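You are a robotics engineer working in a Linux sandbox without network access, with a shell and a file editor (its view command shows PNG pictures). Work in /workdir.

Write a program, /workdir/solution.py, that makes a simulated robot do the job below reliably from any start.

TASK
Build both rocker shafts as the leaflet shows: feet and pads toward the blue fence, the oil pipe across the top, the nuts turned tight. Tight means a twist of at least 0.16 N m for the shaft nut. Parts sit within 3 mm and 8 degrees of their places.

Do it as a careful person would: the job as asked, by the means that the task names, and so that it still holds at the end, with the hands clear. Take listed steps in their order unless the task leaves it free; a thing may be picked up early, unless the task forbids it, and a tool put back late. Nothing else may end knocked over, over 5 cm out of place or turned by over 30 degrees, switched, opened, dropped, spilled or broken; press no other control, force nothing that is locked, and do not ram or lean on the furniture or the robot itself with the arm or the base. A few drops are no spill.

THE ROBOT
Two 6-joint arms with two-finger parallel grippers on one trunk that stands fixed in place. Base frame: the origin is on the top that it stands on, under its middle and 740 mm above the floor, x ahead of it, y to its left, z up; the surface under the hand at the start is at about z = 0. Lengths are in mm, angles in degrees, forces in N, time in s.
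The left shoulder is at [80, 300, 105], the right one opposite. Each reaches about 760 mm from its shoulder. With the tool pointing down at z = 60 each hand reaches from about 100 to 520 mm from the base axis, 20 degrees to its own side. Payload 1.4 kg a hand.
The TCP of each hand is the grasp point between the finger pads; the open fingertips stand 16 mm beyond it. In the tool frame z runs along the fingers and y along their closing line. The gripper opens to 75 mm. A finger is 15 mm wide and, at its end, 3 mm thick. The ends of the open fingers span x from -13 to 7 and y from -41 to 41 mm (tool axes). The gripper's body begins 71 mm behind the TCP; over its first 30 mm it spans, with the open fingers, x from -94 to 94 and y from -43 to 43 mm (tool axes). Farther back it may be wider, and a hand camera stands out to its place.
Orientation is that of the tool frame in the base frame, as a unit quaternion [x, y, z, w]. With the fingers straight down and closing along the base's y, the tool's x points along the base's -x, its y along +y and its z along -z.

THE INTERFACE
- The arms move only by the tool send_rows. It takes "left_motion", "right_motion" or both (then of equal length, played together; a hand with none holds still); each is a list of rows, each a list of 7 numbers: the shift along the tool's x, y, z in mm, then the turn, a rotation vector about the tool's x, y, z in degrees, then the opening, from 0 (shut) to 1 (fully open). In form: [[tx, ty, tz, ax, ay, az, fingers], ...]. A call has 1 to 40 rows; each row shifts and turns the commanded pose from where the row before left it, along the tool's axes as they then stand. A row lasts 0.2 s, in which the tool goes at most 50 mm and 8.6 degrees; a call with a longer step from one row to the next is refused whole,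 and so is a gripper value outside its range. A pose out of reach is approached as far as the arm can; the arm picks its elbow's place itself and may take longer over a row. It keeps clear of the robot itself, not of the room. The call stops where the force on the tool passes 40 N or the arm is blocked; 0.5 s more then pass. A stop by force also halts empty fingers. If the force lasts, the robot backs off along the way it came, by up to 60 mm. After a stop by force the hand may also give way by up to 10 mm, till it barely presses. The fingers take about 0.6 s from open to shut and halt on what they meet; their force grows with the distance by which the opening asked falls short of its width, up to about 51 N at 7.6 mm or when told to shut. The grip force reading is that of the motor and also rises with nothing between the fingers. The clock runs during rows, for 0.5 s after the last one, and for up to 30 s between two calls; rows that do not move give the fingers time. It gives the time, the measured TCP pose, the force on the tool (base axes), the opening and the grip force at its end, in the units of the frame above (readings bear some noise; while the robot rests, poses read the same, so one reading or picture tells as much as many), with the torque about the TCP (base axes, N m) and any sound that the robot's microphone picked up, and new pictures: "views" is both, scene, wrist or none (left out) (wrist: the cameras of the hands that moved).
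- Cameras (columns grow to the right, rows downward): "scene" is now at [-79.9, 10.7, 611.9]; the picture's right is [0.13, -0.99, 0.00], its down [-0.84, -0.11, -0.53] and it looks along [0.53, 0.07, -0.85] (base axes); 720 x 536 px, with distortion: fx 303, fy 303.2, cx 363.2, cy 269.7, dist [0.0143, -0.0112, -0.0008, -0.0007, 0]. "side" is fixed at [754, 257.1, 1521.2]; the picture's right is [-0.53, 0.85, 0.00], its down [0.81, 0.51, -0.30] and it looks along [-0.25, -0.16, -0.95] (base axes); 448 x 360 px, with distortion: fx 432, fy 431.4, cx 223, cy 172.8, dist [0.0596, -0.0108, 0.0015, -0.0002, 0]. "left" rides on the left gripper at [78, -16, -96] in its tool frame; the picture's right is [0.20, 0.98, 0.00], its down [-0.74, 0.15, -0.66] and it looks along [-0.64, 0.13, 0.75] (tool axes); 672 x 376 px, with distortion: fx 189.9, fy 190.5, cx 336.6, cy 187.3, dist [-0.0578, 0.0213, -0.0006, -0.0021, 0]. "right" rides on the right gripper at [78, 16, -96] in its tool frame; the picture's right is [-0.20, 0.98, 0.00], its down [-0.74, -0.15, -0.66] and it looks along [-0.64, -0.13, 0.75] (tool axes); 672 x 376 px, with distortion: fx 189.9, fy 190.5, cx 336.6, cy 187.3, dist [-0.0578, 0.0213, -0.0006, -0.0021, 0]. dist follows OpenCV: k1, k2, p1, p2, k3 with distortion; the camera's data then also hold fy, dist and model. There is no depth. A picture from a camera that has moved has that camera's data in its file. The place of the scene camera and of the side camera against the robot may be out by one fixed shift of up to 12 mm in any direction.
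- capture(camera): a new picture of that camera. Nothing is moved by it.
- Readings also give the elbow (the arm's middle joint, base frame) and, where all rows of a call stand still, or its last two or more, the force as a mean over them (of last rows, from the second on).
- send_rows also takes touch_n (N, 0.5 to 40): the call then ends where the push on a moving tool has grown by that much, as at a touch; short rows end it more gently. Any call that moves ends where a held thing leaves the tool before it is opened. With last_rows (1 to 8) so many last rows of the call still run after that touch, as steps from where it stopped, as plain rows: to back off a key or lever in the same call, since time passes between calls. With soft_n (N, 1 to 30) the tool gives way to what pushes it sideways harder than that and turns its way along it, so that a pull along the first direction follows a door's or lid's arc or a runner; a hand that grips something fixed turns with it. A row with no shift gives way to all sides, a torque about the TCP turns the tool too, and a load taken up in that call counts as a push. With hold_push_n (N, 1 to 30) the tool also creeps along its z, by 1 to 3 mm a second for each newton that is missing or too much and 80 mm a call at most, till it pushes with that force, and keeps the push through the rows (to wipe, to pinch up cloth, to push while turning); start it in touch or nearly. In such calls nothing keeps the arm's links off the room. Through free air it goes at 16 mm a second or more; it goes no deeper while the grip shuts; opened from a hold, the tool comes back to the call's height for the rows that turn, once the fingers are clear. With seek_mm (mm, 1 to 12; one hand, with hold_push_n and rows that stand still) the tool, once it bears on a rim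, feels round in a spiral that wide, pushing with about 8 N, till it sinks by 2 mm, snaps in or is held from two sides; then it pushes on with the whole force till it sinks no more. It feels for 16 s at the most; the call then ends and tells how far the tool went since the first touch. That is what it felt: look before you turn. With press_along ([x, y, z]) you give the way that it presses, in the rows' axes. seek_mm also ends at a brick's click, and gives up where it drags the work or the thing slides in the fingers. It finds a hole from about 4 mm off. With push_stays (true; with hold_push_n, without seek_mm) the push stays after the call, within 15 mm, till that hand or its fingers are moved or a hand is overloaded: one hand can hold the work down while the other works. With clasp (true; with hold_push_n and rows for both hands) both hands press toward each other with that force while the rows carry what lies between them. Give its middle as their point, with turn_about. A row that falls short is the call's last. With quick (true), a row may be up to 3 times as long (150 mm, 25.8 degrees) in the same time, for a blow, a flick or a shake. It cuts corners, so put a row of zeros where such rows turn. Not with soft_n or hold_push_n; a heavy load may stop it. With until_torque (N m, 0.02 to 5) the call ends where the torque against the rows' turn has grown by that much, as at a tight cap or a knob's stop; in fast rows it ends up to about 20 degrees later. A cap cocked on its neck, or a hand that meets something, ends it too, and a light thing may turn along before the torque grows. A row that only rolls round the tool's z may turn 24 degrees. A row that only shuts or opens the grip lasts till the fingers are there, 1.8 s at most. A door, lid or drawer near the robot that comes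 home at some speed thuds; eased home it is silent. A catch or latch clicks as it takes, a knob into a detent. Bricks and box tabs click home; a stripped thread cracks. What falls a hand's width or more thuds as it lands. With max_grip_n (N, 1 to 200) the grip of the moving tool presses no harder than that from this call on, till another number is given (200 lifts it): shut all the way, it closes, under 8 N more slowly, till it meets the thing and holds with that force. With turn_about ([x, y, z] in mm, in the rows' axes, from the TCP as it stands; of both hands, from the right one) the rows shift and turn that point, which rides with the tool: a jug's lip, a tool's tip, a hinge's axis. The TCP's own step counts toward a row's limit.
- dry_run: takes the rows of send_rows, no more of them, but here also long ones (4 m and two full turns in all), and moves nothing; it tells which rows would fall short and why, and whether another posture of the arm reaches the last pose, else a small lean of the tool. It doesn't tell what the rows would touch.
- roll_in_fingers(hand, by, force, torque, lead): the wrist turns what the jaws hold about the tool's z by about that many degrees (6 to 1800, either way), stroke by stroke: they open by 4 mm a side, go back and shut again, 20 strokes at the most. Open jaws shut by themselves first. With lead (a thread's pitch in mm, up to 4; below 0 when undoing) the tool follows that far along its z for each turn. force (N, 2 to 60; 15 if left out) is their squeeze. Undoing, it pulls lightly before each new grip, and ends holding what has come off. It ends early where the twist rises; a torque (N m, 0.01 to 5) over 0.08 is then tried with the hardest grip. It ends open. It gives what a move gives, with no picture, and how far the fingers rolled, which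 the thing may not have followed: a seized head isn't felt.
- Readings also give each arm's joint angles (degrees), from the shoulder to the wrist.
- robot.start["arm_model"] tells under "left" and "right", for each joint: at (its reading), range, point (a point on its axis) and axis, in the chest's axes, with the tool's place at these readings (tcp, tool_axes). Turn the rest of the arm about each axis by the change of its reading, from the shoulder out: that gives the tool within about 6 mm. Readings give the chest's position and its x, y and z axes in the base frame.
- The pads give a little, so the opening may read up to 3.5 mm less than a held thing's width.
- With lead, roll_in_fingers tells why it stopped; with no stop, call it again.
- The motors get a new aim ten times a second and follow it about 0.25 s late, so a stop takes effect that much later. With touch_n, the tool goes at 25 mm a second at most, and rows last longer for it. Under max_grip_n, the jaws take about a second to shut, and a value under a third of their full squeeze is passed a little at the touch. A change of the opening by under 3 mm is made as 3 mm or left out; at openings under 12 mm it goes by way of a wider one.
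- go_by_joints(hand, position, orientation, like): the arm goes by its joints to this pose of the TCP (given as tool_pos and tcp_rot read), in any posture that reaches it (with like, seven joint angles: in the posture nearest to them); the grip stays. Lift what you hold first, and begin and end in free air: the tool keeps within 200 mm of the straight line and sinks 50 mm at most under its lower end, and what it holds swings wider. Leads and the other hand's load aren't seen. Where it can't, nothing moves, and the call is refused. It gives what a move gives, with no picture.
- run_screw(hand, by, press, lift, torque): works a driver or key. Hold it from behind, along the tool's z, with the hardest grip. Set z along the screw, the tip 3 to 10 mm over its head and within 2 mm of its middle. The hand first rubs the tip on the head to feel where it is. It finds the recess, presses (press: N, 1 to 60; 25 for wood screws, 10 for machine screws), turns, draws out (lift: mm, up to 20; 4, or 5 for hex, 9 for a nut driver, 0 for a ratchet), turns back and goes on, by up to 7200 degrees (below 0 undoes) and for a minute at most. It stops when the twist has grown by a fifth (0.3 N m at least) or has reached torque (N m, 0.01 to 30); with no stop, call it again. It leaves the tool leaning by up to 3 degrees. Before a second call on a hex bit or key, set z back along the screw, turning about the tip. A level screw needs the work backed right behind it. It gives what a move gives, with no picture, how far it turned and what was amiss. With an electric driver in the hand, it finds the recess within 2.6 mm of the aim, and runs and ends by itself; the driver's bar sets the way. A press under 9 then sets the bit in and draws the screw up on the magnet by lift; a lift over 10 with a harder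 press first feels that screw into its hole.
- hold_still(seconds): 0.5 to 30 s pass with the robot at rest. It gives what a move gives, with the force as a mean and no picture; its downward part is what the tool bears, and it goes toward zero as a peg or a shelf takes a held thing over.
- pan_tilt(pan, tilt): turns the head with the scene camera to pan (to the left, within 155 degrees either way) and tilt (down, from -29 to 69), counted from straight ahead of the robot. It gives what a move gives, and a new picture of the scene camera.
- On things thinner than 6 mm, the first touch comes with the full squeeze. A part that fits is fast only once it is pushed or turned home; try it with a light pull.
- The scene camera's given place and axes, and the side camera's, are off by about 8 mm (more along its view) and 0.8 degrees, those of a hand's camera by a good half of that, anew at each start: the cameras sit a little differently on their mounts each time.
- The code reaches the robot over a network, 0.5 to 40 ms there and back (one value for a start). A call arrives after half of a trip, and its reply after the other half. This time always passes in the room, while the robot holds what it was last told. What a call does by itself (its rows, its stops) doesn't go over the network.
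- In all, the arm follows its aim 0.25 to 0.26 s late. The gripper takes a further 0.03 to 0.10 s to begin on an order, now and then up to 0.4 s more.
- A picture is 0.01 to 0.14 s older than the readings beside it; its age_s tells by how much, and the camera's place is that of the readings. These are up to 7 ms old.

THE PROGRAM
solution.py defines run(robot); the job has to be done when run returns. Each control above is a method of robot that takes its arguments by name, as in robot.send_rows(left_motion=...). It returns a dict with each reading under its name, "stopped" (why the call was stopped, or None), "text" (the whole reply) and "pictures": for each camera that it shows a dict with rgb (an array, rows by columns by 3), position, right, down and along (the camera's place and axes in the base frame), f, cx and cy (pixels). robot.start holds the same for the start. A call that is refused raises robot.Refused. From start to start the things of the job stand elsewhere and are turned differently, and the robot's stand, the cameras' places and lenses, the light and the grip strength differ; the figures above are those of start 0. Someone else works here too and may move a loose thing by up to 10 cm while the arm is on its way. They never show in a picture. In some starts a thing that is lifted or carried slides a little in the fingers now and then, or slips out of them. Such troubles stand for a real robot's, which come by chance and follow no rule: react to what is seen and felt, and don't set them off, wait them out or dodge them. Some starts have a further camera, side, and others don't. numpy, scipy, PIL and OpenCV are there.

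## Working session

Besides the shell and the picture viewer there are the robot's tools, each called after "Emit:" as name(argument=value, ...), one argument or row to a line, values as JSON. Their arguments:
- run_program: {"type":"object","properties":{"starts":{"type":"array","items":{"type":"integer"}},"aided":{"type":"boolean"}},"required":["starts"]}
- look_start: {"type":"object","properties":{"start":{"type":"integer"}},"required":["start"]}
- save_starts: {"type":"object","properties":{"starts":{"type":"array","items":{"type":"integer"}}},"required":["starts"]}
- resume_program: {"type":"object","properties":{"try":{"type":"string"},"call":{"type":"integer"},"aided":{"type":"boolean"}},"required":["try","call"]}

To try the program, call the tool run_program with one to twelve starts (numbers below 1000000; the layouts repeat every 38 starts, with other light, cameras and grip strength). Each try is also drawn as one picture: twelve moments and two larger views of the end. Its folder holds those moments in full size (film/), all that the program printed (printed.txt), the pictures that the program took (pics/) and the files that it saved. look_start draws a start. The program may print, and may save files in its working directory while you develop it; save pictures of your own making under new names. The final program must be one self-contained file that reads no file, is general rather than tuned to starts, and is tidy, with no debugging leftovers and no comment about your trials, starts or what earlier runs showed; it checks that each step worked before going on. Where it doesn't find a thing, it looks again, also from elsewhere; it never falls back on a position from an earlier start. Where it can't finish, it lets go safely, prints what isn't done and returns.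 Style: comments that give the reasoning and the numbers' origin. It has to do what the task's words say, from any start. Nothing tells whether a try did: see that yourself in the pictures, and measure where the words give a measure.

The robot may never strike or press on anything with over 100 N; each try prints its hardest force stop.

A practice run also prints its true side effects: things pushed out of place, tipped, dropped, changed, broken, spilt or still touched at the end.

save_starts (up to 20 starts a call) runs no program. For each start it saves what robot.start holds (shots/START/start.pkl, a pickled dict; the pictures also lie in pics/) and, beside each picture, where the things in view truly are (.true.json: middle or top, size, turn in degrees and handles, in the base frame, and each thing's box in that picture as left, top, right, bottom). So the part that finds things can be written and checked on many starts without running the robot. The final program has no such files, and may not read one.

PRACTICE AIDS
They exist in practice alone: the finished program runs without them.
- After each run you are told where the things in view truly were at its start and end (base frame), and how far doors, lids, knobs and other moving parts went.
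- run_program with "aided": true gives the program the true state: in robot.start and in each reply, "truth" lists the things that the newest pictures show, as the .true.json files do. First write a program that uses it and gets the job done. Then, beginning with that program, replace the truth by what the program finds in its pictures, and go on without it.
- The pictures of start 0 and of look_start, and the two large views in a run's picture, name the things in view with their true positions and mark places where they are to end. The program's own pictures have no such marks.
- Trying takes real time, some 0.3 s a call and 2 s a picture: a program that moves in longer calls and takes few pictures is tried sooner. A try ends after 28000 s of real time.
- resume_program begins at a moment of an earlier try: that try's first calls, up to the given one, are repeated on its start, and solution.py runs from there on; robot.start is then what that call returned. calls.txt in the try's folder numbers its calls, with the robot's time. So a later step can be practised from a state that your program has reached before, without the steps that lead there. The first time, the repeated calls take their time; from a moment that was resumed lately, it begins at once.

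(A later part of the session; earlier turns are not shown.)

```bash
cd /workdir; cat src/b_shapes.py src/c_parts.py
```

```text
# ----------------------------------------------------------------------------
# Shapes: the edges that a camera can see of a thing, and the solids that hide edges.
# ----------------------------------------------------------------------------
def circle(x, y, radius, count=16):
    a = np.arange(count) * 2 * np.pi / count
    return np.c_[x + radius * np.cos(a), y + radius * np.sin(a)]


class Shape:
    """Edge points with their tangents. Where radii isn't 0 the point is on a round bar's axis."""

    def __init__(self):
        self.points, self.tangents, self.radii = np.zeros((0, 3)), np.zeros((0, 3)), np.zeros(0)
        self.solids = []

    def add(self, points, tangents, radius=0.0):
        self.points = np.vstack([self.points, points])
        self.tangents = np.vstack([self.tangents, np.broadcast_to(tangents, np.shape(points))])
        self.radii = np.r_[self.radii, np.broadcast_to(radius, len(points))]

    def line(self, a, b, count, radius=0.0):
        a, b = np.array(a, float), np.array(b, float)
        self.add(a + (np.arange(count)[:, None] + 0.5) / count * (b - a), (b - a) / norm(b - a), radius)

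    def arc(self, x, y, z, radius, count, start=0, end=360):
        a = np.radians(start + (np.arange(count) + 0.5) / count * (end - start))
        self.add(np.c_[x + radius * np.cos(a), y + radius * np.sin(a), z + 0 * a],
                 np.c_[-np.sin(a), np.cos(a), 0 * a])

    def rod(self, a, b, radius, count):
        """A round bar: its two outlines depend on where it is seen from."""
        for signed in {radius, -radius}:
            self.line(a, b, count, signed)

    def prism(self, outline, low, high):
        """An upright convex solid (outline counter-clockwise), kept as half spaces."""
        q = np.array(outline, float)
        side = np.roll(q, -1, 0) - q
        n = np.c_[side[:, 1], -side[:, 0]] / norm(side, axis=1)[:, None]
        self.solids.append(np.vstack([np.c_[n, 0 * n[:, 0], (n * q).sum(1)],
                                      [0, 0, 1, high], [0, 0, -1, -low]]))

    def box(self, x0, x1, y0, y1, z0, z1, bevel, counts, foot=False):
        """A box. Of edges rounded by a bevel only the outline shows."""
        def corners(inset):
            return [(x0 + inset, y0 + inset), (x1 - inset, y0 + inset),
                    (x1 - inset, y1 - inset), (x0 + inset, y1 - inset)]

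        self.prism(corners(0.2 * bevel), z0 + 0.2 * bevel, z1 - 0.2 * bevel)
        ends = corners(bevel)
        for i, (a, b) in enumerate(zip(ends, ends[1:] + ends[:1])):
            for z in (z1 - bevel, z0 + bevel)[:1 + foot]:
                self.rod((*a, z), (*b, z), bevel, counts[i % 2])
            self.rod((*a, z0 + bevel), (*a, z1 - bevel), bevel, counts[2])

    def edges(self, eye):
        toward = eye - self.points
        toward -= self.tangents * (toward * self.tangents).sum(1, keepdims=True)
        far = norm(toward, axis=1, keepdims=True) + 1e-9
        radii = self.radii[:, None]
        near = np.minimum(np.abs(radii) / far, 1.0)
        return self.points + (np.abs(radii) * near * toward + radii * np.sqrt(1 - near ** 2)
                              * np.cross(self.tangents, toward)) / far, self.tangents

    def hides(self, eye, points, shrink=0.4):
        """Which of the points lie behind one of the solids."""
        hidden = np.zeros(len(points), bool)
        for planes in self.solids:
            room = planes[:, 3] - shrink - planes[:, :3] @ eye
            rate = (points - eye) @ planes[:, :3].T
            t = room / np.where(np.abs(rate) < 1e-9, 1e-9, rate)
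            enter = np.where(rate <= -1e-9, t, -np.inf).max(1)
            leave = np.where(rate > -1e-9, t, np.inf).min(1)
            hidden |= (enter < leave) & (enter < 1) & (leave > 0)
        return hidden


def in_sight(eye, points, blockers, shrink=0.4):
    """Which points none of the blockers, (shape, pose) pairs, hides."""
    shown = np.ones(len(points), bool)
    for shape, frame in blockers:
        back = inv(frame)
        shown &= ~shape.hides(place(back, eye[None])[0], place(back, points), shrink)
    return shown


# The fixture, measured from hand camera pictures. Its origin is on the bench midway between the
# shafts; x runs along the fence from the IN shaft to the EX shaft, y toward the fence.
SHAFT_X = (-65.0, 65.0)
PLATE = (-135.1, 124.9, -44.4, 75.2, 2.1, 11.7)     # x0, x1, y0, y1, z0, z1; between its bevels
FENCE = (-129.8, 115.7, 30.1, 38.9, 12.0, 151.1)
BLOCK = (-24.2, 24.2, -22.8, 24.5, 12.0, 34.1)      # under each shaft
BOLT_X, BOLT_Y = (-122.0, 112.0), (-32.1, 63.0)
SEAT_Z, SHOULDER_Z, STUD_TOP = 40.0, 146.0, 176.1
SHAFT_RADIUS, STUD_RADIUS = 9.8, 5.37


def fixture_shape(stacks=(SEAT_Z, SEAT_Z)):
    """stacks: how high the two shafts are covered by parts."""
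    shape = Shape()
    shape.box(*PLATE, 0, (24, 12, 1), foot=True)
    shape.box(*FENCE, 4.2, (24, 1, 14))
    shape.line((FENCE[0] + 3, FENCE[2], 14.2), (FENCE[1] - 3, FENCE[2], 14.2), 16)
    for x in BOLT_X:                                # the washers of the front bolts
        shape.arc(x, BOLT_Y[0], 15.4, 8.25, 12)
    for x, stack in zip(SHAFT_X, stacks):
        shape.box(x + BLOCK[0], x + BLOCK[1], *BLOCK[2:], 0, (5, 5, 2))
        shape.arc(x, 0, 36.8, 15, 12)               # the foot of the boss that the parts sit on
        shape.prism(circle(x, 0, SHAFT_RADIUS), BLOCK[5], SHOULDER_Z)
        shape.prism(circle(x, 0, STUD_RADIUS), SHOULDER_Z, STUD_TOP)
        if stack < SHOULDER_Z - 12:
            shape.rod((x, 0, stack + 5), (x, 0, SHOULDER_Z - 3), SHAFT_RADIUS,
                      int((SHOULDER_Z - stack) / 6))
            shape.arc(x, 0, SHOULDER_Z, 9.45, 12)
        if stack < STUD_TOP - 12:
            shape.rod((x, 0, max(stack, SHOULDER_Z) + 4), (x, 0, STUD_TOP - 3), STUD_RADIUS, 8)
            shape.arc(x, 0, STUD_TOP, 5.05, 8)
    return shape


# A finger's outline in the tool frame, measured from the hand cameras: at each z its thickness
# (on the flat face toward the camera, at x = 5.7) and the x of its curved back.
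FINGER_Z = np.array([16.0, 8, 0, -10, -25, -40])
FINGER_THICK = np.array([3.0, 4.44, 5.88, 7.52, 13.53, 19.78])
FINGER_BACK = np.array([-2.0, -12.19, -20.21, -28.7, -41.73, -54.52])
FINGER_FACE = 5.7


def finger_outline(side, gap):
    outer = np.c_[FINGER_FACE + 0 * FINGER_Z, side * (gap / 2 + FINGER_THICK), FINGER_Z]
    inner = np.c_[FINGER_BACK, side * (gap / 2 + 0.051 * (16 - FINGER_Z)), FINGER_Z]
    return outer, inner


def finger_shape(gap):
    shape = Shape()
    for side in (-1, 1):
        outer, inner = finger_outline(side, gap)
        shape.line((FINGER_FACE, side * gap / 2, 16), outer[0], 3)
        for i in range(5):
            shape.line(outer[i], outer[i + 1], 4)
            if i:
                shape.line(inner[i], inner[i + 1], 4)
    return shape


# ----------------------------------------------------------------------------
# The parts, measured from hand camera pictures. A part's origin is the middle of its bore's lower
# end (the pipe's: midway between its eyes), and in its place it has the fixture's axes.
# ----------------------------------------------------------------------------
PITCHES = (*range(5, 50, 5), 48)    # beyond that the camera would touch the bench


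class Hold:
    """A way to hold a part; tool is the tool's pose in the part's frame."""

    def __init__(self, x, y, toe, heading, off, pitch, width):
        heading = heading + off
        self.pitch, self.width, self.toe, self.middle = pitch, width, toe, np.array([x, y, toe + 6, 1])
        self.awkward = 0.1 * abs(off)
        rot = attitude(heading, pitch)
        # The fingers' lowest corner lies so far behind (x, y) that the pads are centred on it.
        corner = np.array([x, y, toe]) - (8 - 0.22 * pitch) * turn(2, heading)[:, 0]
        self.tool = pose(rot, corner - rot @ (FINGER_FACE, 0, FINGER_Z[0]))

    def rolled(self, angle, z):
        """The same hold on a round bar that runs along x at the height z, turned about it."""
        hold, swing = copy(self), pose(at=(0, 0, z)) @ pose(turn(0, angle)) @ pose(at=(0, 0, -z))
        hold.tool, hold.middle = swing @ self.tool, swing @ self.middle
        hold.pitch, hold.awkward = 180 - lean_of(hold.tool), 0.15 * abs(angle)
        return hold

    def at(self, frames):
        """The tool's poses for a part that lies at frames; the fingertips stay over the bench."""
        tools = frames @ self.tool
        tools[..., 2, 3] += np.maximum(0, -self.toe - frames[..., 2, 3])
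        return tools


class Kind:
    """period: the turn after which it looks the same (0 for round parts).

    discs (x, y, radius, top) cover it from above. A grip is (x, y, heading, play, width): the
    fingers close across the heading, which may be off by play before they touch the part elsewhere.
    toe is the fingertips' height over the part's underside. pinches (x, y, z, heading, roll, width)
    are all the lines along which fingers could close on it, if only to shift it on the bench.
    downs are its directions that may point down after a fall, unless it looks upright again.
    """

    def __init__(self, name, height, period, toe, discs, grips, pinches, downs):
        self.name, self.height, self.period = name, height, period
        self.middle = max(height / 2, toe + 5)
        self.turns = np.arange(0, 360, period or 15)
        self.seatings = dict.fromkeys(self.turns, 0)    # the yaws in which it may go on, and their cost
        self.holds = [Hold(x, y, toe, heading, off, pitch, width) for x, y, heading, play, width in grips
                      for off in np.unique(np.linspace(-play, play, 5)) for pitch in PITCHES]
        self.discs, self.pinches, self.shape = np.array(discs, float), np.array(pinches, float), Shape()
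        self.bores, self.face = [], np.zeros((0, 3))    # face: points on its top, to read its colour at
        self.balls = np.array([(x + u, y + v, z, size) for x, y, radius, top in self.discs
                               for size in [min(4, top / 2)] for z in {size, top - size}
                               for u, v in circle(0, 0, radius - size, 8 if radius > 9 else 1 + 3 * (radius > 5))])
        self.centre = (self.balls[:, :3].min(0) + self.balls[:, :3].max(0)) / 2
        self.radius = (norm(self.balls[:, :3] - self.centre, axis=1) + self.balls[:, 3]).max()
        self.rests = []         # its poses with the centre over the origin
        for down in [(0, 0, -1), *downs]:
            rest = pose(Rotation.align_vectors([(0, 0, -1)], [down])[0].as_matrix()) @ pose(at=-self.centre)
            self.rests.append(shifted(rest, (0, 0, -lowest(rest, self.balls))))

    def blocks(self, frame):
        """Posts that cover it, however it lies."""
        x, y, radius, top = self.discs.T
        cos, sin = abs(frame[2, 2]), norm(frame[2, :2])
        return [post(u, v, r + sin * h, w + cos * h + sin * r)
                for (u, v, w), r, h in zip(place(frame, np.c_[x, y, top / 2]), radius, top / 2)]

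    def gaps(self, balls):
        """How far balls of its own frame keep from it; below 0 inside."""
        x, y, radius, top = self.discs.T
        side = np.hypot(balls[..., :1] - x, balls[..., 1:2] - y) - radius
        return corner_gap(side, np.abs(balls[..., 2:3] - top / 2) - top / 2).min(-1) - balls[..., 3]

    def ring(self, x, outer, bore, low, high, arcs=((0, 360),)):
        for start, end in arcs:
            self.shape.arc(x, 0, high, outer, (end - start) // 15, start, end)
            self.shape.arc(x, 0, low, outer, (end - start) // 24, start, end)
        for z in (low, high):
            self.shape.arc(x, 0, z, bore, 16)
        self.shape.rod((x, 0, low), (x, 0, high), outer + 0.25, int((high - low) / 4) + 1)
        self.shape.prism(circle(x, 0, outer, 24), low, high)
        self.bores.append((x, bore))
        self.face = np.vstack([self.face, np.c_[circle(x, 0, 0.4 * bore + 0.6 * outer), np.full(16, high)]])

    def wall(self, a, b, low, high, count):
        self.shape.line((*a, high), (*b, high), count)
        self.shape.line((*a, low), (*b, low), (count + 1) // 2)


def make_round(name, outer, height, toe):
    kind = Kind(name, height, 0, toe, [(0, 0, outer, height)], [(0, 0, 0, 0, 2 * outer)],
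                [(0, 0, height / 2, 0, 0, 2 * outer)], [(0, 1, 0)])
    kind.ring(0, outer - 0.15, 10.3, 0.3, height - 0.3)
    return kind


def make_pedestal():
    kind = Kind("pedestal", 22, 360, 5,
                [(0, 0, 17, 22), (-9, 20, 9, 22), (9, 20, 9, 22), (0, 20, 9, 22),
                 (-19, 25.4, 4, 22), (19, 25.4, 4, 22)],
                [(0, 0, 90, 10, 34), (0, 0, 270, 12, 34), (0, 6, 0, 0, 46.4), (0, 6, 180, 0, 46.4)],
                [(0, 0, 11, 90, 0, 34), (0, 6, 11, 0, 0, 46.4)], [(0, 1, 0), (1, -0.25, 0)])
    kind.ring(0, 16.75, 10.45, 0.2, 21.9, ((135, 405),))
    kind.shape.prism([(-22.9, 21.7), (22.9, 21.7), (22.9, 29.4), (-22.9, 29.4)], 0, 21.9)
    kind.shape.prism([(-12.9, 12), (12.9, 12), (17.1, 21.7), (-17.1, 21.7)], 0, 21.9)
    kind.wall((-22.9, 29.4), (22.9, 29.4), 0, 21.9, 12)
    for s in (-1, 1):
        outline = [(s * 12.9, 12), (s * 17.1, 21.7), (s * 22.9, 21.7), (s * 22.9, 29.4)]
        for a, b in zip(outline, outline[1:]):
            kind.wall(a, b, 0, 21.9, 2)
        for corner in outline[2:]:
            kind.shape.line((*corner, 0), (*corner, 21.9), 3)
    return kind


def make_rocker(name, length):
    pad = 8 - length
    kind = Kind(name, 16, 360, 3.5,
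                [(0, 0, 17, 16), (-22, 0, 9.5, 15), (-34, 0, 8, 15), (pad, 5.5, 9.5, 15), (22, 0, 9, 15),
                 (36, 0, 8, 16), (36, -12, 7, 15), (36, 15, 5, 13)],
                [(0, 0, 0, 25, 34), (0, 0, 180, 25, 34)],
                [(0, 0, 8, heading, 0, 34) for heading in (-20, 0, 20)]
                + [(-34, 0, 8, 0, 0, 15), (pad, 5.5, 8, 0, 0, 17.5), (22, 0, 8, 0, 0, 17),
                   (-22, 0, 8, 0, 90, 13), (0, 0, 8, 0, 90, 16)], [(0, 0, 1), (0, 1, 0), (-0.1, -1, 0)])
    # Straight ahead of an arm the wrist may lack a few degrees; then it goes on askew and is set true.
    kind.seatings = {yaw: 2.5 * abs(yaw) for yaw in range(-9, 10, 3)}
    kind.ring(0, 16.7, 10.3, 0.3, 15.7, ((42, 138), (222, 318)))
    shape = kind.shape
    shape.prism([(-length, -3.6), (-12, -10.5), (-12, 10.5), (-length, 3.6)], 1.5, 14.2)
    shape.prism([(12, -10.7), (29, -6.8), (29, 6.8), (12, 10.7)], 1.5, 14.2)
    shape.prism(circle(pad, 6.2, 7.9), 1.5, 14.2)
    shape.prism([(29, -7), (43, -7), (43, 7), (29, 7)], 1.5, 14.2)
    kind.face = np.array([(x, y, 14.2) for x in np.linspace(pad, 26, 12) for y in (-2, 2) if abs(x) > 17])
    kind.wall((-length, -3.6), (-13, -10.4), 1.5, 14.2, 12)
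    kind.wall((-13, 10.4), (pad + 9, 6.2), 1.5, 14.2, 8)
    kind.wall((-length, -3.6), (-length, 6.2), 1.5, 14.2, 2)
    for z in (1.5, 14.2):
        shape.arc(pad, 6.2, z, 7.9, 8, 0, 180)
    shape.line((-length, -3.6, 1.5), (-length, -3.6, 14.2), 3)
    for s in (-1, 1):
        kind.wall((13, s * 10.5), (26, s * 7.4), 1.5, 14.2, 4)
    shape.rod((36, -5, 8), (36, 6, 8), 6.8, 3)      # the adjuster's boss, and its screw
    shape.rod((36, 8, 8), (36, 17, 8), 3.9, 3)
    for y in (-18, 20.3):
        shape.line((34, y, 8), (38, y, 8), 2)
    return kind


def make_pipe():
    kind = Kind("pipe", 8, 180, 10,
                [(s * x, 0, r, top) for s in (-1, 1) for x, r, top in (
                    (65, 14, 8), (47, 5, 8), (38, 5, 9), (29, 5, 17), (20, 5, 24), (12, 5, 24), (4, 5, 24))],
                [(0, 0, 0, 0, 8)],
                [(x, 0, z, 0, roll, 8) for x, z in ((0, 19.5), (42, 4)) for roll in range(0, 180, 20)]
                + [(65, 0, 4, heading, 0, 27.5) for heading in (-40, -20, 0, 20, 40)], [(0, 0.81, 0.59)])
    # Straight ahead of an arm, the wrist can only bring the pipe to the studs leaning toward the fence.
    kind.holds += [hold.rolled(angle, 19.5) for hold in kind.holds[1:7] for angle in (-30, -15, 15, 30)]
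    kind.middle = 19.5
    kind.shape.rod((-19, 0, 19.5), (19, 0, 19.5), 4, 10)
    for s in (-1, 1):
        kind.ring(s * 65, 13.6, 6.65, 0.3, 7.7)
        kind.shape.prism([(s * 44 + u, v) for u, v in ((-9, -3), (9, -3), (9, 3), (-9, 3))], 1, 6)
        kind.shape.rod((s * 50, 0, 4), (s * 37, 0, 4), 4, 3)
        kind.shape.rod((s * 33, 0, 6.2), (s * 23, 0, 17.3), 4, 3)
    return kind


def make_nut():
    kind = Kind("nut", 15, 60, 4, [(0, 0, 11.5, 15)], [(0, 0, 0, 0, 19)], [(0, 0, 8, 0, 0, 19), (0, 0, 8, 30, 0, 22)],
                [(0, 1, 0.12), (0, 0, 1)])
    corners = circle(0, 0, 10.9, 6)
    kind.shape.prism(corners, 0, 15)
    kind.bores, kind.face = [(0, 5.55)], np.c_[circle(0, 0, 7.8), np.full(16, 15)]
    for z in (0, 15):
        kind.shape.arc(0, 0, z, 5.55, 12)
    kind.shape.arc(0, 0, 0.6, 11.2, 14)             # the flange
    for a, b in zip(corners, np.roll(corners, 1, 0)):
        kind.shape.line((*a, 15), (*b, 15), 4)
        kind.shape.line((*a, 2), (*a, 15), 2)
    return kind


PEDESTAL, PIPE, NUT = make_pedestal(), make_pipe(), make_nut()
INLET, EXHAUST = make_rocker("inlet rocker", 59.6), make_rocker("exhaust rocker", 51.6)
WASHER, SLEEVE = make_round("washer", 16, 4, -4), make_round("sleeve", 14, 24, 6)
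KINDS = (PEDESTAL, INLET, EXHAUST, WASHER, SLEEVE, PIPE, NUT)
ROCKERS = (INLET, EXHAUST)
RACK_Z = 12.0       # the washers lie on the ridges of a rack
```

```bash
cd /workdir; cat src/h_find.py
```

```text
# ----------------------------------------------------------------------------
# Finding the loose parts. The bench is green, and so are the parts' sides, which mirror it; but
# their top faces are grey, black or brass, so these stand out in red against green.
# ----------------------------------------------------------------------------
FOUND = 0.5     # the share of a shape's edges that a picture shows where the thing is there
CLOSE_SEARCH = ((1.5, 1000, 1.0),)
CLOSE_WIDTHS = (1.5, 1.2, 0.9, 0.7, 0.6, 0.6)
LIKELY = 0.8    # the trust that the head camera's pictures give to true parts, and seldom to anything else
EXAMINED = 2.0  # the trust in a part for which all the ways in which it could lie have been tried
CELL = 2.0      # mm; the bench is searched in a view from straight above, with cells of this size
MAP_STEP = 10.0
BOX_TOP = 105.0     # the boxes on the bench are about 80 mm high
BENCH = np.stack(np.meshgrid(np.arange(-250, 951, MAP_STEP), np.arange(-1100, 1101, MAP_STEP), [0.0]), -1)[:, :, 0]
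WORK_AREA = 650.0   # parts are sought within an arm's length of the fixture


class Part:
    """trust tells how well it was seen; from 1 on there is little doubt of its kind and pose."""

    def __init__(self, kind, frame, trust=0.0):
        self.kind, self.frame, self.trust = kind, frame, trust

    @property
    def on_rack(self):
        return self.kind is WASHER and abs(self.frame[2, 3] - RACK_Z) < 3

    def outline(self):
        """Its discs: x, y and radius."""
        return np.array(self.kind.blocks(self.frame))[:, [0, 1, 6]]

    def overlaps(self, other):
        a, b = self.outline()[:, None], other.outline()
        return (norm(a[..., :2] - b[:, :2], axis=2) < a[..., 2] + b[:, 2] - 5).any()


def templates(kind):
    """For each yaw: weights that add up the top face and take off a band round it.

    The band counts more than the face, so that the edge of a large grey thing scores nothing.
    """
    reach = np.ceil(((norm(kind.discs[:, :2], axis=1) + kind.discs[:, 2]).max() + 6) / CELL) * CELL
    steps = np.arange(-reach, reach + 0.1, CELL)
    grid = np.stack(np.meshgrid(steps, steps, [kind.height - 3.0]), -1).reshape(-1, 3)
    out = {}
    for yaw in np.arange(0, kind.period or 1, 4 if kind is PIPE else 10):
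        points = grid @ turn(2, yaw)
        outside = np.min([(points @ planes[:, :3].T - planes[:, 3])[:, :-2].max(1)
                          for planes in kind.shape.solids], 0)
        face = (outside < -0.3) & (np.min([norm(points[:, :2] - (x, 0), axis=1) - r
                                           for x, r in kind.bores], 0) > 0.3)
        band = (outside > 1.2) & (outside < 5.5)
        out[yaw] = (face / face.sum() - 1.25 * band / band.sum()).reshape(len(steps), -1).astype(np.float32)
    return out


TEMPLATES = {kind: templates(kind) for kind in KINDS}


def against_bench(view):
    """A picture's brightness and redness over those of the bench."""
    green = (view.tones[..., 1] < -0.2) & (view.tones[..., 2] < 0.05) & (view.mask == 0)
    level = np.median(view.tones[green], 0) if green.any() else np.zeros(3)
    return view.tones - level.astype(np.float32)


def pixel_size(eye, focal, points):
    """How many mm a pixel covers on level faces at these points, the slant taken in."""
    far = norm(points - eye, axis=-1)
    return far / focal * np.sqrt(far / np.maximum(eye[..., 2] - points[..., 2], 1))


def colour_doubt(part, view, tones, shown=True):
    """By how much the colours speak against a part. The bounds are those of some 700 sightings."""
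    kind = part.kind
    pixels = view.project(place(part.frame, kind.face))
    shown = view.shows(pixels) & shown
    if shown.sum() < 4:
        return 0.25
    bright, _, blue = np.median(sample(tones, pixels[shown]), 0)
    doubt = 4 * max(0, blue + 0.1 if kind in (WASHER, PIPE) else -0.02 - blue)       # brass or steel
    low, high = {PEDESTAL: (-0.1, 1), INLET: (-0.2, 1), EXHAUST: (-2, -0.3), SLEEVE: (-2, 0),
                 NUT: (-0.4, 1)}.get(kind, (-2, 1))
    if kind is WASHER and part.trust < EXAMINED and part.frame[2, 3] < SEAT_Z:
        # On the rack, and only there, blue shows through it.
        hole = view.project(place(part.frame, np.c_[circle(0, 0, 4), np.full(16, 2)]))
        doubt += 0.3 * ((np.median(sample(tones, hole)[:, 2]) > 0.03) != (part.frame[2, 3] > RACK_Z / 2))
    return doubt + 0.7 * max(0, low - bright, bright - high)


def judge(view, tones, kind, frame, contrast):
    """Fit a part's edges from about this pose, and tell how far it can be trusted."""
    camera = inv(view.frame) @ frame
    fit = Fit(view, kind.shape, lambda x: camera @ flat(x[..., 0], x[..., 1], 0, x[..., 2]),
              [2.5, 2.5, 6 if kind.period else 1e-3]).refine((1.5, 1.0, 0.7, 0.6))
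    part = Part(kind, frame @ flat(*fit.x[:2], 0, fit.x[2]))
    # What is seen with its surroundings cut off may be a piece of something larger.
    around = np.vstack([np.c_[circle(x, y, radius + 6, 8), np.full(8, top)] for x, y, radius, top in kind.discs])
    whole = view.shows(view.project(place(part.frame, around))).mean()
    blur = pixel_size(view.frame[:3, 3], view.focal[0], frame[:3, 3])
    match = fit.support + 0.5 * contrast - colour_doubt(part, view, tones) - (1 - whole)
    part.features = (match, contrast, fit.support, colour_doubt(part, view, tones), whole, blur)   # dev
    if fit.support > FOUND and match > 0.7:
        # Coarse pictures flatter a fit, and a small ring also fits the hub of a large part.
        part.trust = (match + 0.3 - 0.2 * max(blur, 1.2) + 0.08 * (len(kind.discs) > 1)
                      + 0.25 * (kind is PIPE))
    return part


def find_parts(view, coarsest):
    """The parts that a picture shows at a pixel size up to coarsest."""
    tones = against_bench(view)
    grey, brass = (np.clip((tones[..., 1] - low) / span, 0, 1) for low, span in ((0.08, 0.26), (0.2, 0.35)))
    eye = view.frame[:3, 3]
    near = BENCH[view.shows(view.project(BENCH)) & (pixel_size(eye, view.focal[0], BENCH) < coarsest)]
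    if not len(near):
        return []
    xs, ys = (np.arange(near[:, k].min() - 60, near[:, k].max() + 60, CELL) for k in (0, 1))
    found = []
    for kind, z in [(kind, 0) for kind in KINDS] + [(WASHER, RACK_Z)]:
        grid = np.stack(np.meshgrid(xs, ys, [z + kind.height - 1.0]), -1)[:, :, 0]
        pixels = view.project(grid)
        shown = view.shows(pixels)
        above = np.where(shown, sample(brass if kind in (WASHER, PIPE) else grey, pixels), 0.2)
        scores = np.array([cv2.filter2D(above.astype(np.float32), -1, t) for t in TEMPLATES[kind].values()])
        best = scores.max(0) * (shown & (pixel_size(eye, view.focal[0], grid) < coarsest))
        peaks = np.argwhere((best > 0.27) & (best == cv2.dilate(best, np.ones((9, 9)))))
        for i, j in sorted(map(tuple, peaks), key=lambda at: -best[at])[:24]:
            frame = flat(xs[j], ys[i], z, list(TEMPLATES[kind])[scores[:, i, j].argmax()])
            if colour_doubt(Part(kind, frame), view, tones) < 0.45:
                # Seen from afar, a rocker's two ends look much alike.
                found += [judge(view, tones, kind, frame @ flat(0, 0, 0, yaw), best[i, j])
                          for yaw in {INLET: (0, 180), EXHAUST: (0, 180), NUT: (0, 30)}.get(kind, (0,))]
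    return without_doubles([part for part in found if part.trust > 0])


def fit_loosely(view, kind, frame, spread, blockers=()):
    """A fit that shifts a part and turns it about its centre, in the base's axes."""
    centre = pose(at=place(frame, kind.centre[None])[0])
    before, after = inv(view.frame) @ centre, inv(centre) @ frame
    return Fit(view, kind.shape, lambda x: before @ nudge(x) @ after, spread,
               [(shape, inv(frame) @ at) for shape, at in blockers])


def fit_twice(views, kind, frame, blockers, propped=False):
    """Fit a part to two views: the evidence, the lesser support and the pose. A propped part
    lies on something or leans against it."""
    covariance, fits = np.diag(np.square([2.0, 2, 2, 10, 10, 5] if propped else [2, 2, 0.5, 0.7, 0.7, 5])), []
    ray = frame[:3, 3] - views[0].frame[:3, 3]
    covariance[:3, :3] += propped * np.outer(ray, ray) * 0.06 ** 2
    for view in (*views, views[0]):
        fit = fit_loosely(view, kind, frame, covariance, blockers)
        if len(fits) < 2:
            fit.search(((2, 1000, 1.0), (1.2, 500, 0.4)))
        fits.append(fit.refine(CLOSE_WIDTHS))
        # The arm's place is known to about 0.7 mm and 0.3 degrees in each view.
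        frame, covariance = view.frame @ fit.frame_of(fit.x), fit.covariance() + np.diag([0.5] * 3 + [0.1] * 3)
    return sum(fit.evidence() for fit in fits[1:]), min(fit.support for fit in fits[1:]), frame


def guesses(view, kind, spot):
    """The likeliest poses of a part that rests in any way near the spot."""
    spread = 12 + kind.radius / 5
    fits = [fit_loosely(view, kind, flat(*spot, yaw) @ rest, [spread, spread, 0.3, 0.3, 0.3, 8])
            .search(((3, int(8 * spread ** 2), 1.0), (1.5, 500, 0.3))).refine(CLOSE_WIDTHS[:3])
            for rest in kind.rests for yaw in range(0, 360, 15)]
    kept = []
    for fit in sorted(fits, key=Fit.evidence, reverse=True):
        frame = view.frame @ fit.frame_of(fit.x)
        # Poses count as different where some of one's inner points lie outside the other.
        if all((kind.gaps(carried(inv(other) @ frame, kind.balls)) + kind.balls[:, 3]).max() > 0 for other in kept):
            kept.append(frame)
    return kept[:8]


def find_fallen(views, kind, spots, work):
    """From two close views: the evidence for a part that lies in any way at one of the spots, and
    that part or None."""
    best, blockers, tones = (8.0, None), work.blockers(), [against_bench(view) for view in views]
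    inner = np.vstack([kind.balls[:, :3], kind.centre]) @ np.eye(3, 4)      # these can't be inside the fixture
    for spot, order in product(spots, (views, views[::-1])):
        for guess, propped in product(guesses(order[0], kind, spot), (False, True)):
            evidence, support, frame = fit_twice(order, kind, guess, blockers, propped)
            low = lowest(frame, kind.balls)
            if lean_of(frame) < 4:
                frame = flat(*frame[:2, 3], frame[2, 3] * (low > 4), yaw_of(frame))
            part = Part(kind, frame, EXAMINED)
            # A looser fit always meets more edges, so it has to be plainly better.
            evidence -= propped * (0.15 * abs(evidence) + 2)
            if (evidence > best[0] and support > 0.45 and -3 < low < SEAT_Z
                    and block_gaps(work.blocks(), carried(frame, inner)).min() > -2
                    and min(colour_doubt(part, *seen) for seen in zip(views, tones)) < 0.35):
                best = (evidence, part)
                part.features = (support, propped, min(colour_doubt(part, *seen) for seen in zip(views, tones)))   # dev
    return best


def without_doubles(parts):
    kept = []
    for part in sorted(parts, key=lambda part: -part.trust):
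        if not any(part.overlaps(other) for other in kept):
            kept.append(part)
    return kept


def wider_than(cells, count):
    return cv2.morphologyEx(cells.astype(np.uint8), cv2.MORPH_OPEN, np.ones((count, count))) > 0


def widened(cells, count):
    return cv2.dilate(cells.astype(np.uint8), np.ones((count, count))) > 0


class Bench:
    """The loose parts, and maps of the bench: what is bare, what stands on it, where something odd
    lies that is no known part, and (unseen) the chance that the pictures would have missed a part."""

    def __init__(self, fixture):
        self.parts, self.rack = [], []
        self.unseen = np.ones(BENCH.shape[:2], np.float32)
        self.bare, self.taken, self.card, self.odd = np.zeros((4,) + self.unseen.shape, bool)
        # Large things stand behind the fixture; where that is turned, the robot's own feet do too.
        self.behind = ((place(inv(fixture), BENCH)[..., 1] > PLATE[3] + 30)
                       & (block_gaps(TRUNK + BASE_PLATES, BENCH @ np.eye(3, 4)) > 25))
        self.middle = fixture[:3, 3]
        self.to_large = self.to_tall = np.full(self.unseen.shape, 999, np.float32)

    def note_rack(self, yaw):
        """The rack lies under the washers that are on it: a strip 26 mm wide, with ridges of 10 mm."""
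        self.rack = [block(flat(*part.frame[:2, 3], 0, yaw), -35, 35, -half, half, top)
                     for part in self.parts if part.on_rack for half, top in ((13, 4), (5, RACK_Z))]

    def count(self, kind, trust=LIKELY):
        return sum(part.kind is kind and part.trust >= trust for part in self.parts)

    def take_in(self, view, coarsest):
        """Bring the parts and the maps up to date with a picture in which all else is masked."""
        eye = view.frame[:3, 3]
        found = [part for part in find_parts(view, coarsest) if self.has_room(part.frame[:3, 3])]
        note("  found", *["%s(%d,%d)%.2f" % (p.kind.name[:3], *p.frame[:2, 3], p.trust) for p in found], parts=(view, found))
        for part in self.parts:     # what should show and doesn't, loses trust
            points = place(part.frame, part.kind.balls[:, :3])
            if (lean_of(part.frame) < 1 and view.shows(view.project(points)).all()
                    and pixel_size(eye, view.focal[0], points).max() < 0.8 * coarsest
                    and not any(new.kind is part.kind and new.overlaps(part) for new in found)):
                part.trust -= 0.35
        self.parts = without_doubles(found + [part for part in self.parts if part.trust > 0.3])
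        blur = pixel_size(eye, view.focal[0], BENCH)
        pixels = view.project(BENCH + (0, 0, 10))
        shown = view.shows(pixels) & (blur < coarsest)
        inside = cv2.erode(shown.astype(np.uint8), np.ones((5, 5))) > 0
        self.unseen *= np.where(inside, np.clip(0.1 * blur ** 1.5, 0.1, 0.8), 1)
        seen = view.shows(pixels)
        alien = seen & (sample(cv2.blur(against_bench(view), (3, 3)), pixels)[..., 1] > 0.22)
        # The floor round the bench isn't green either, but it is far wider than any part.
        self.unseen[wider_than(alien, 9) & ~self.bare] *= 0.3
        alien &= ~widened(alien & wider_than(alien | ~seen, 9), 5)
        # That something lies there shows from farther than what it is.
        rest = view.without([b for part in self.parts + found if part.trust >= 1 for b in part.kind.blocks(part.frame)])
        self.odd = np.where(seen & (blur < 1.6 * coarsest), alien & rest.shows(pixels), self.odd)

    def odd_cells(self, blocks):
        """The odd places that aren't accounted for by these blocks, the arms' base plates or a known part."""
        cells = BENCH[self.odd & self.has_room(BENCH) & (self.to_large > 30) & (BENCH[..., 0] > 20)]
        blocks = (blocks + TRUNK + BASE_PLATES
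                  + [b for part in self.parts if part.trust >= 1 for b in part.kind.blocks(part.frame)])
        return cells[block_gaps(blocks, np.c_[cells, np.full(len(cells), 10)]) > 0]

    def stray(self, blocks, near, reach, radius):
        """The middle of such a patch of about this radius within reach of near, or None."""
        cells = self.odd_cells(blocks)
        cells = cells[norm(cells - near, axis=1) < reach]
        if not len(cells):
            return None
        close = norm(cells[:, None] - cells, axis=2) < radius + 10
        spot = cells[np.argmax(np.minimum(close.sum(1), 4) / (150 + norm(cells - near, axis=1)))]
        for _ in range(4):
            spot = cells[norm(cells - spot, axis=1) < radius + 10].mean(0)
        return spot

    def map_things(self, view):
        """Note from a head camera picture what is bare and where large things stand (the leaflet,
        boxes, the back rail). With no depth, all that they hide counts as theirs."""
        pixels = view.project(BENCH)
        _, red, blue = np.moveaxis(sample(cv2.blur(against_bench(view), (3, 3)), pixels), -1, 0)
        shown = view.shows(pixels)
        self.bare |= shown & (red < 0.15) & (np.abs(blue) < 0.12)
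        self.taken |= shown & (red > 0.24)
        self.card |= shown & (red > 0.6) & (blue < -0.12)
        large = wider_than(self.taken & ~self.bare & self.behind, 5)
        # What the arms hide between two large things counts as large, too.
        large = wider_than(~wider_than(~large, 21) & ~self.bare, 5)
        # The cardboard boxes are low; the widening takes in their labels.
        tall = wider_than(large & ~widened(wider_than(self.card, 3), 9), 5)
        self.to_large, self.to_tall = (MAP_STEP * (cv2.distanceTransform(np.uint8(~cells), cv2.DIST_L2, 5) - 0.5)
                                       for cells in (large, tall))

    def look_up(self, chart, points):
        return sample(chart, (points[..., :2] - BENCH[0, 0, :2]) / MAP_STEP)

    def has_room(self, points):
        return (self.look_up(self.to_large, points) > 0) & (norm(points - self.middle, axis=-1) < WORK_AREA)

    def big(self, balls):
        """How far these balls keep from the large things."""
        return np.minimum(np.maximum(self.look_up(self.to_large, balls), balls[..., 2] - BOX_TOP),
                          self.look_up(self.to_tall, balls)) - balls[..., 3]

    def is_bare(self, balls):
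        bare = cv2.medianBlur(self.bare.astype(np.uint8), 3)
        return MAP_STEP * self.look_up(cv2.distanceTransform(bare, cv2.DIST_L2, 5), balls) > balls[..., 3] + 10


def lookouts(arm, room, points, sizes, weights, blockers, clearance=28):
    """Clear postures from which the arm's camera shows these balls, and how well it shows each.

    The arm's present posture is the first of them.
    """
    count = 20000
    around = points[draw.choice(len(points), count, p=weights / weights.sum())]
    q = arm.chain.solve(pose(attitude(draw.uniform(-180, 180, count), draw.uniform(0, 50, count)),
                             around + draw.uniform((-220, -220, 20), (220, 220, 230), (count, 3))))
    ahead = np.abs(q[:, 0] * SIDE[arm.hand] - 8) < 96       # neither behind the mast nor behind the robot
    q = np.vstack([arm.q, q[ahead & (leeway(q) > 5)][:3000]])
    cameras = arm.chain.tool(q) @ arm.mount
    seen = place(inv(cameras), points)
    margin = sample(cv2.distanceTransform(1 - arm.sample_view.mask, cv2.DIST_L2, 3), arm.sample_view.pixels(seen))
    focal = arm.sample_view.focal[0]
    blur = pixel_size(cameras[:, None, :3, 3], focal, points)
    # Near the picture's rim things are drawn larger, by their depth rather than their distance.
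    quality = (seen[..., 2] > 70) * (margin * seen[..., 2] > sizes * focal) * np.clip(2.4 - blur, 0, 1.5)
    best = np.argsort(-(quality @ weights)[1:])[:500] + 1
    best = np.r_[0, best[room.clearance(arm.chain, q[best], finger_balls(FULL_GAP)) > clearance][:120]]
    for k in best:
        shown = quality[k] > 0
        quality[k, shown] *= in_sight(cameras[k, :3, 3], points[shown], blockers)
    return q[best], quality[best]
```

```bash
cd /workdir/runs; ls | tail -40; grep -h "A nut is tight" 03[5-9]*/printed.txt 040*/printed.txt | awk '{print $6}' | sort | uniq -c; grep -h -B3 -A8 "  tight 2 " 040*/notes.txt | grep -E "tight|stroke" | cut -c1-150 | head -90
```

```text
033_start164
033_start165
033_start167
033_start168
034_start163
035_start173
035_start176
035_start177
035_start178
035_start180
035_start182
035_start183
035_start184
035_start185
035_start186
035_start187
035_start188
036_start189
036_start191
036_start194
036_start198
036_start201
036_start204
036_start207
036_start209
036_start213
036_start219
037_start227
037_start229
037_start239
037_start242
038_start229
039_start229
040_start243
040_start245
040_start247
040_start267
040_start277
040_start315
041_start243
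      2 0.33
      3 0.34
      3 0.35
      4 0.36
      6 0.37
      2 0.38
      7 0.39
      6 0.40
      4 0.41
      5 0.42
      4 0.43
      2 0.44
      1 0.45
      2 0.46
      1 0.47
      1 0.48
      2 0.50
      2 0.51
      1 0.53
 765 p152   stroke 18 108.30 [0.2 0.1 0.2] True 18.00
 771 p153   tight 2 108.25 [0.1 0.  0.2] 18.00
 772 p153   tight 3.50 105.29 [0.2 0.1 0.3] 18.00
 773 p153   tight 5 102.05 [0.  0.  0.4] 18.00
 929 p166   stroke 22 86.81 [0.1 0.  0.1] True 20.20
 935 p167   tight 2 45.56 [-0.1 -0.2  0.4] 18.00
 936 p167   tight 3.50 43.93 [-0.  -0.2  0.5] 18.00
 937 p167   tight 5 41.47 [ 0.1 -0.   0.5] 18.20
 938 p167   tight 6.50 37.96 [-0.  -0.1  0.7] 18.20
 912 p204   stroke 15 158.07 [-0.   0.   0.1] True 18.30
 918 p205   tight 2 156.86 [0.1 0.1 0.1] 17.80
 919 p205   tight 3.50 153.46 [0.2 0.1 0.1] 17.80
 920 p205   tight 5 148.63 [0.1 0.1 0. ] 17.80
 921 p205   tight 6.50 141.90 [0.1 0.1 0.1] 17.80
 922 p205   tight 8 134.03 [0.1 0.1 0.1] 17.80
 923 p205   tight 10 123.82 [0.1 0.2 0.1] 17.80
 924 p205   tight 12 111.64 [0.1 0.1 0.1] 17.80
 929 p205   stroke 16 60.64 [0.1 0.1 0.1] False 17.80
 947 p206   stroke 19 103.83 [ 0.  -0.2  0. ] True 17.80
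 954 p207   tight 2 163.96 [0.1 0.3 0.2] 18.00
 955 p207   tight 3.50 161.75 [0.1 0.1 0.4] 18.00
 956 p207   tight 5 158.96 [0.1 0.1 0.6] 18.00
1096 p220   stroke 19 108.90 [ 0.2 -0.   0.1] True 17.80
1102 p221   tight 2 108.12 [0.3 0.2 0.3] 18.00
1103 p221   tight 3.50 106.02 [ 0.2 -0.1  0.4] 18.00
 931 p200   stroke 18 170.77 [0.1 0.1 0.1] True 17.90
 938 p201   tight 2 171.01 [0.1 0.1 0.2] 17.90
 939 p201   tight 3.50 167.98 [0.1 0.1 0.3] 17.90
 940 p201   tight 5 164.37 [0.  0.1 0.4] 17.90
 941 p201   tight 6.50 160.09 [0.1 0.  0.5] 18.20
1108 p219   stroke 18 162.11 [0.1 0.  0.3] True 18.60
1114 p220   tight 2 167.10 [ 0.2 -0.   0.3] 17.90
1115 p220   tight 3.50 165.20 [0.2 0.1 0.4] 17.90
1116 p220   tight 5 162.33 [0.2 0.2 0.6] 18.20
 948 p194   stroke 18 107.03 [0.1 0.2 0.1] True 18.00
 954 p195   tight 2 107.17 [0.  0.  0.2] 18.00
 955 p195   tight 3.50 105.05 [0.1 0.  0.4] 18.00
 956 p195   tight 5 101.95 [0.1 0.  0.5] 18.00
1104 p211   stroke 18 176.14 [0.  0.  0.2] True 18.00
1110 p212   tight 2 173.75 [0.1 0.2 0.2] 18.00
1111 p212   tight 3.50 170.62 [0.  0.2 0.2] 18.00
1112 p212   tight 5 166.60 [0.2 0.2 0.4] 18.00
1113 p212   tight 6.50 161.52 [0.  0.3 0.6] 18.00
1164 p269   stroke 36 168.95 [0.1 0.1 0.1] True 17.90
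1170 p270   tight 2 170.15 [0.  0.2 0.2] 17.90
1171 p270   tight 3.50 167.66 [0.  0.2 0.3] 17.90
1172 p270   tight 5 164.02 [0.1 0.1 0.4] 17.90
1173 p270   tight 6.50 159.59 [0.1 0.2 0.6] 18.20
1323 p286   stroke 18 171.18 [0.1 0.2 0. ] True 17.90
1329 p287   tight 2 145.41 [0.  0.  0.2] 20.70
1330 p287   tight 3.50 142.65 [0.1 0.1 0.3] 20.70
1331 p287   tight 5 139.04 [-0.1  0.1  0.3] 20.70
1332 p287   tight 6.50 133.14 [-0.   0.1  0.3] 20.70
1333 p287   tight 8 125.24 [ 0.  -0.1  0.2] 20.50
1334 p287   tight 10 114.29 [ 0.  -0.  -0.1] 19.10
1335 p287   tight 12 104.06 [0.1 0.1 0.4] 17.90
1092 p242   stroke 30 176.97 [-0.1 -0.   0.1] True 17.90
1098 p243   tight 2 176.89 [0.1 0.1 0.1] 17.90
1099 p243   tight 3.50 173.14 [0.1 0.2 0.1] 17.90
1100 p243   tight 5 168.00 [0. 0. 0.] 17.90
1101 p243   tight 6.50 161.36 [ 0.1 -0.1  0.1] 17.90
1102 p243   tight 8 153.25 [0.  0.1 0.1] 17.90
1103 p243   tight 10 143.18 [0.  0.1 0.1] 17.90
1104 p243   tight 12 131.06 [ 0.1 -0.1  0.1] 17.90
1111 p243   stroke 31 125.03 [ 0.1 -0.1  0. ] False 20.80
1118 p243   stroke 32 124.99 [ 0.1 -0.   0.1] False 20.30
1141 p244   stroke 36 165.40 [ 0.1  0.  -0. ] True 17.90
1147 p245   tight 2 166.07 [0.1 0.3 0.2] 17.90
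1148 p245   tight 3.50 163.75 [0.1 0.2 0.4] 17.90
1149 p245   tight 5 160.52 [0.  0.3 0.5] 17.90
1309 p262   stroke 19 168.85 [0.1 0.2 0.1] True 17.90
1315 p263   tight 2 172.53 [ 0.   0.  -0.1] 18.50
1316 p263   tight 3.50 169.68 [0.2 0.2 0.3] 18.20
1317 p263   tight 5 166.25 [0.  0.1 0.4] 18.20
```

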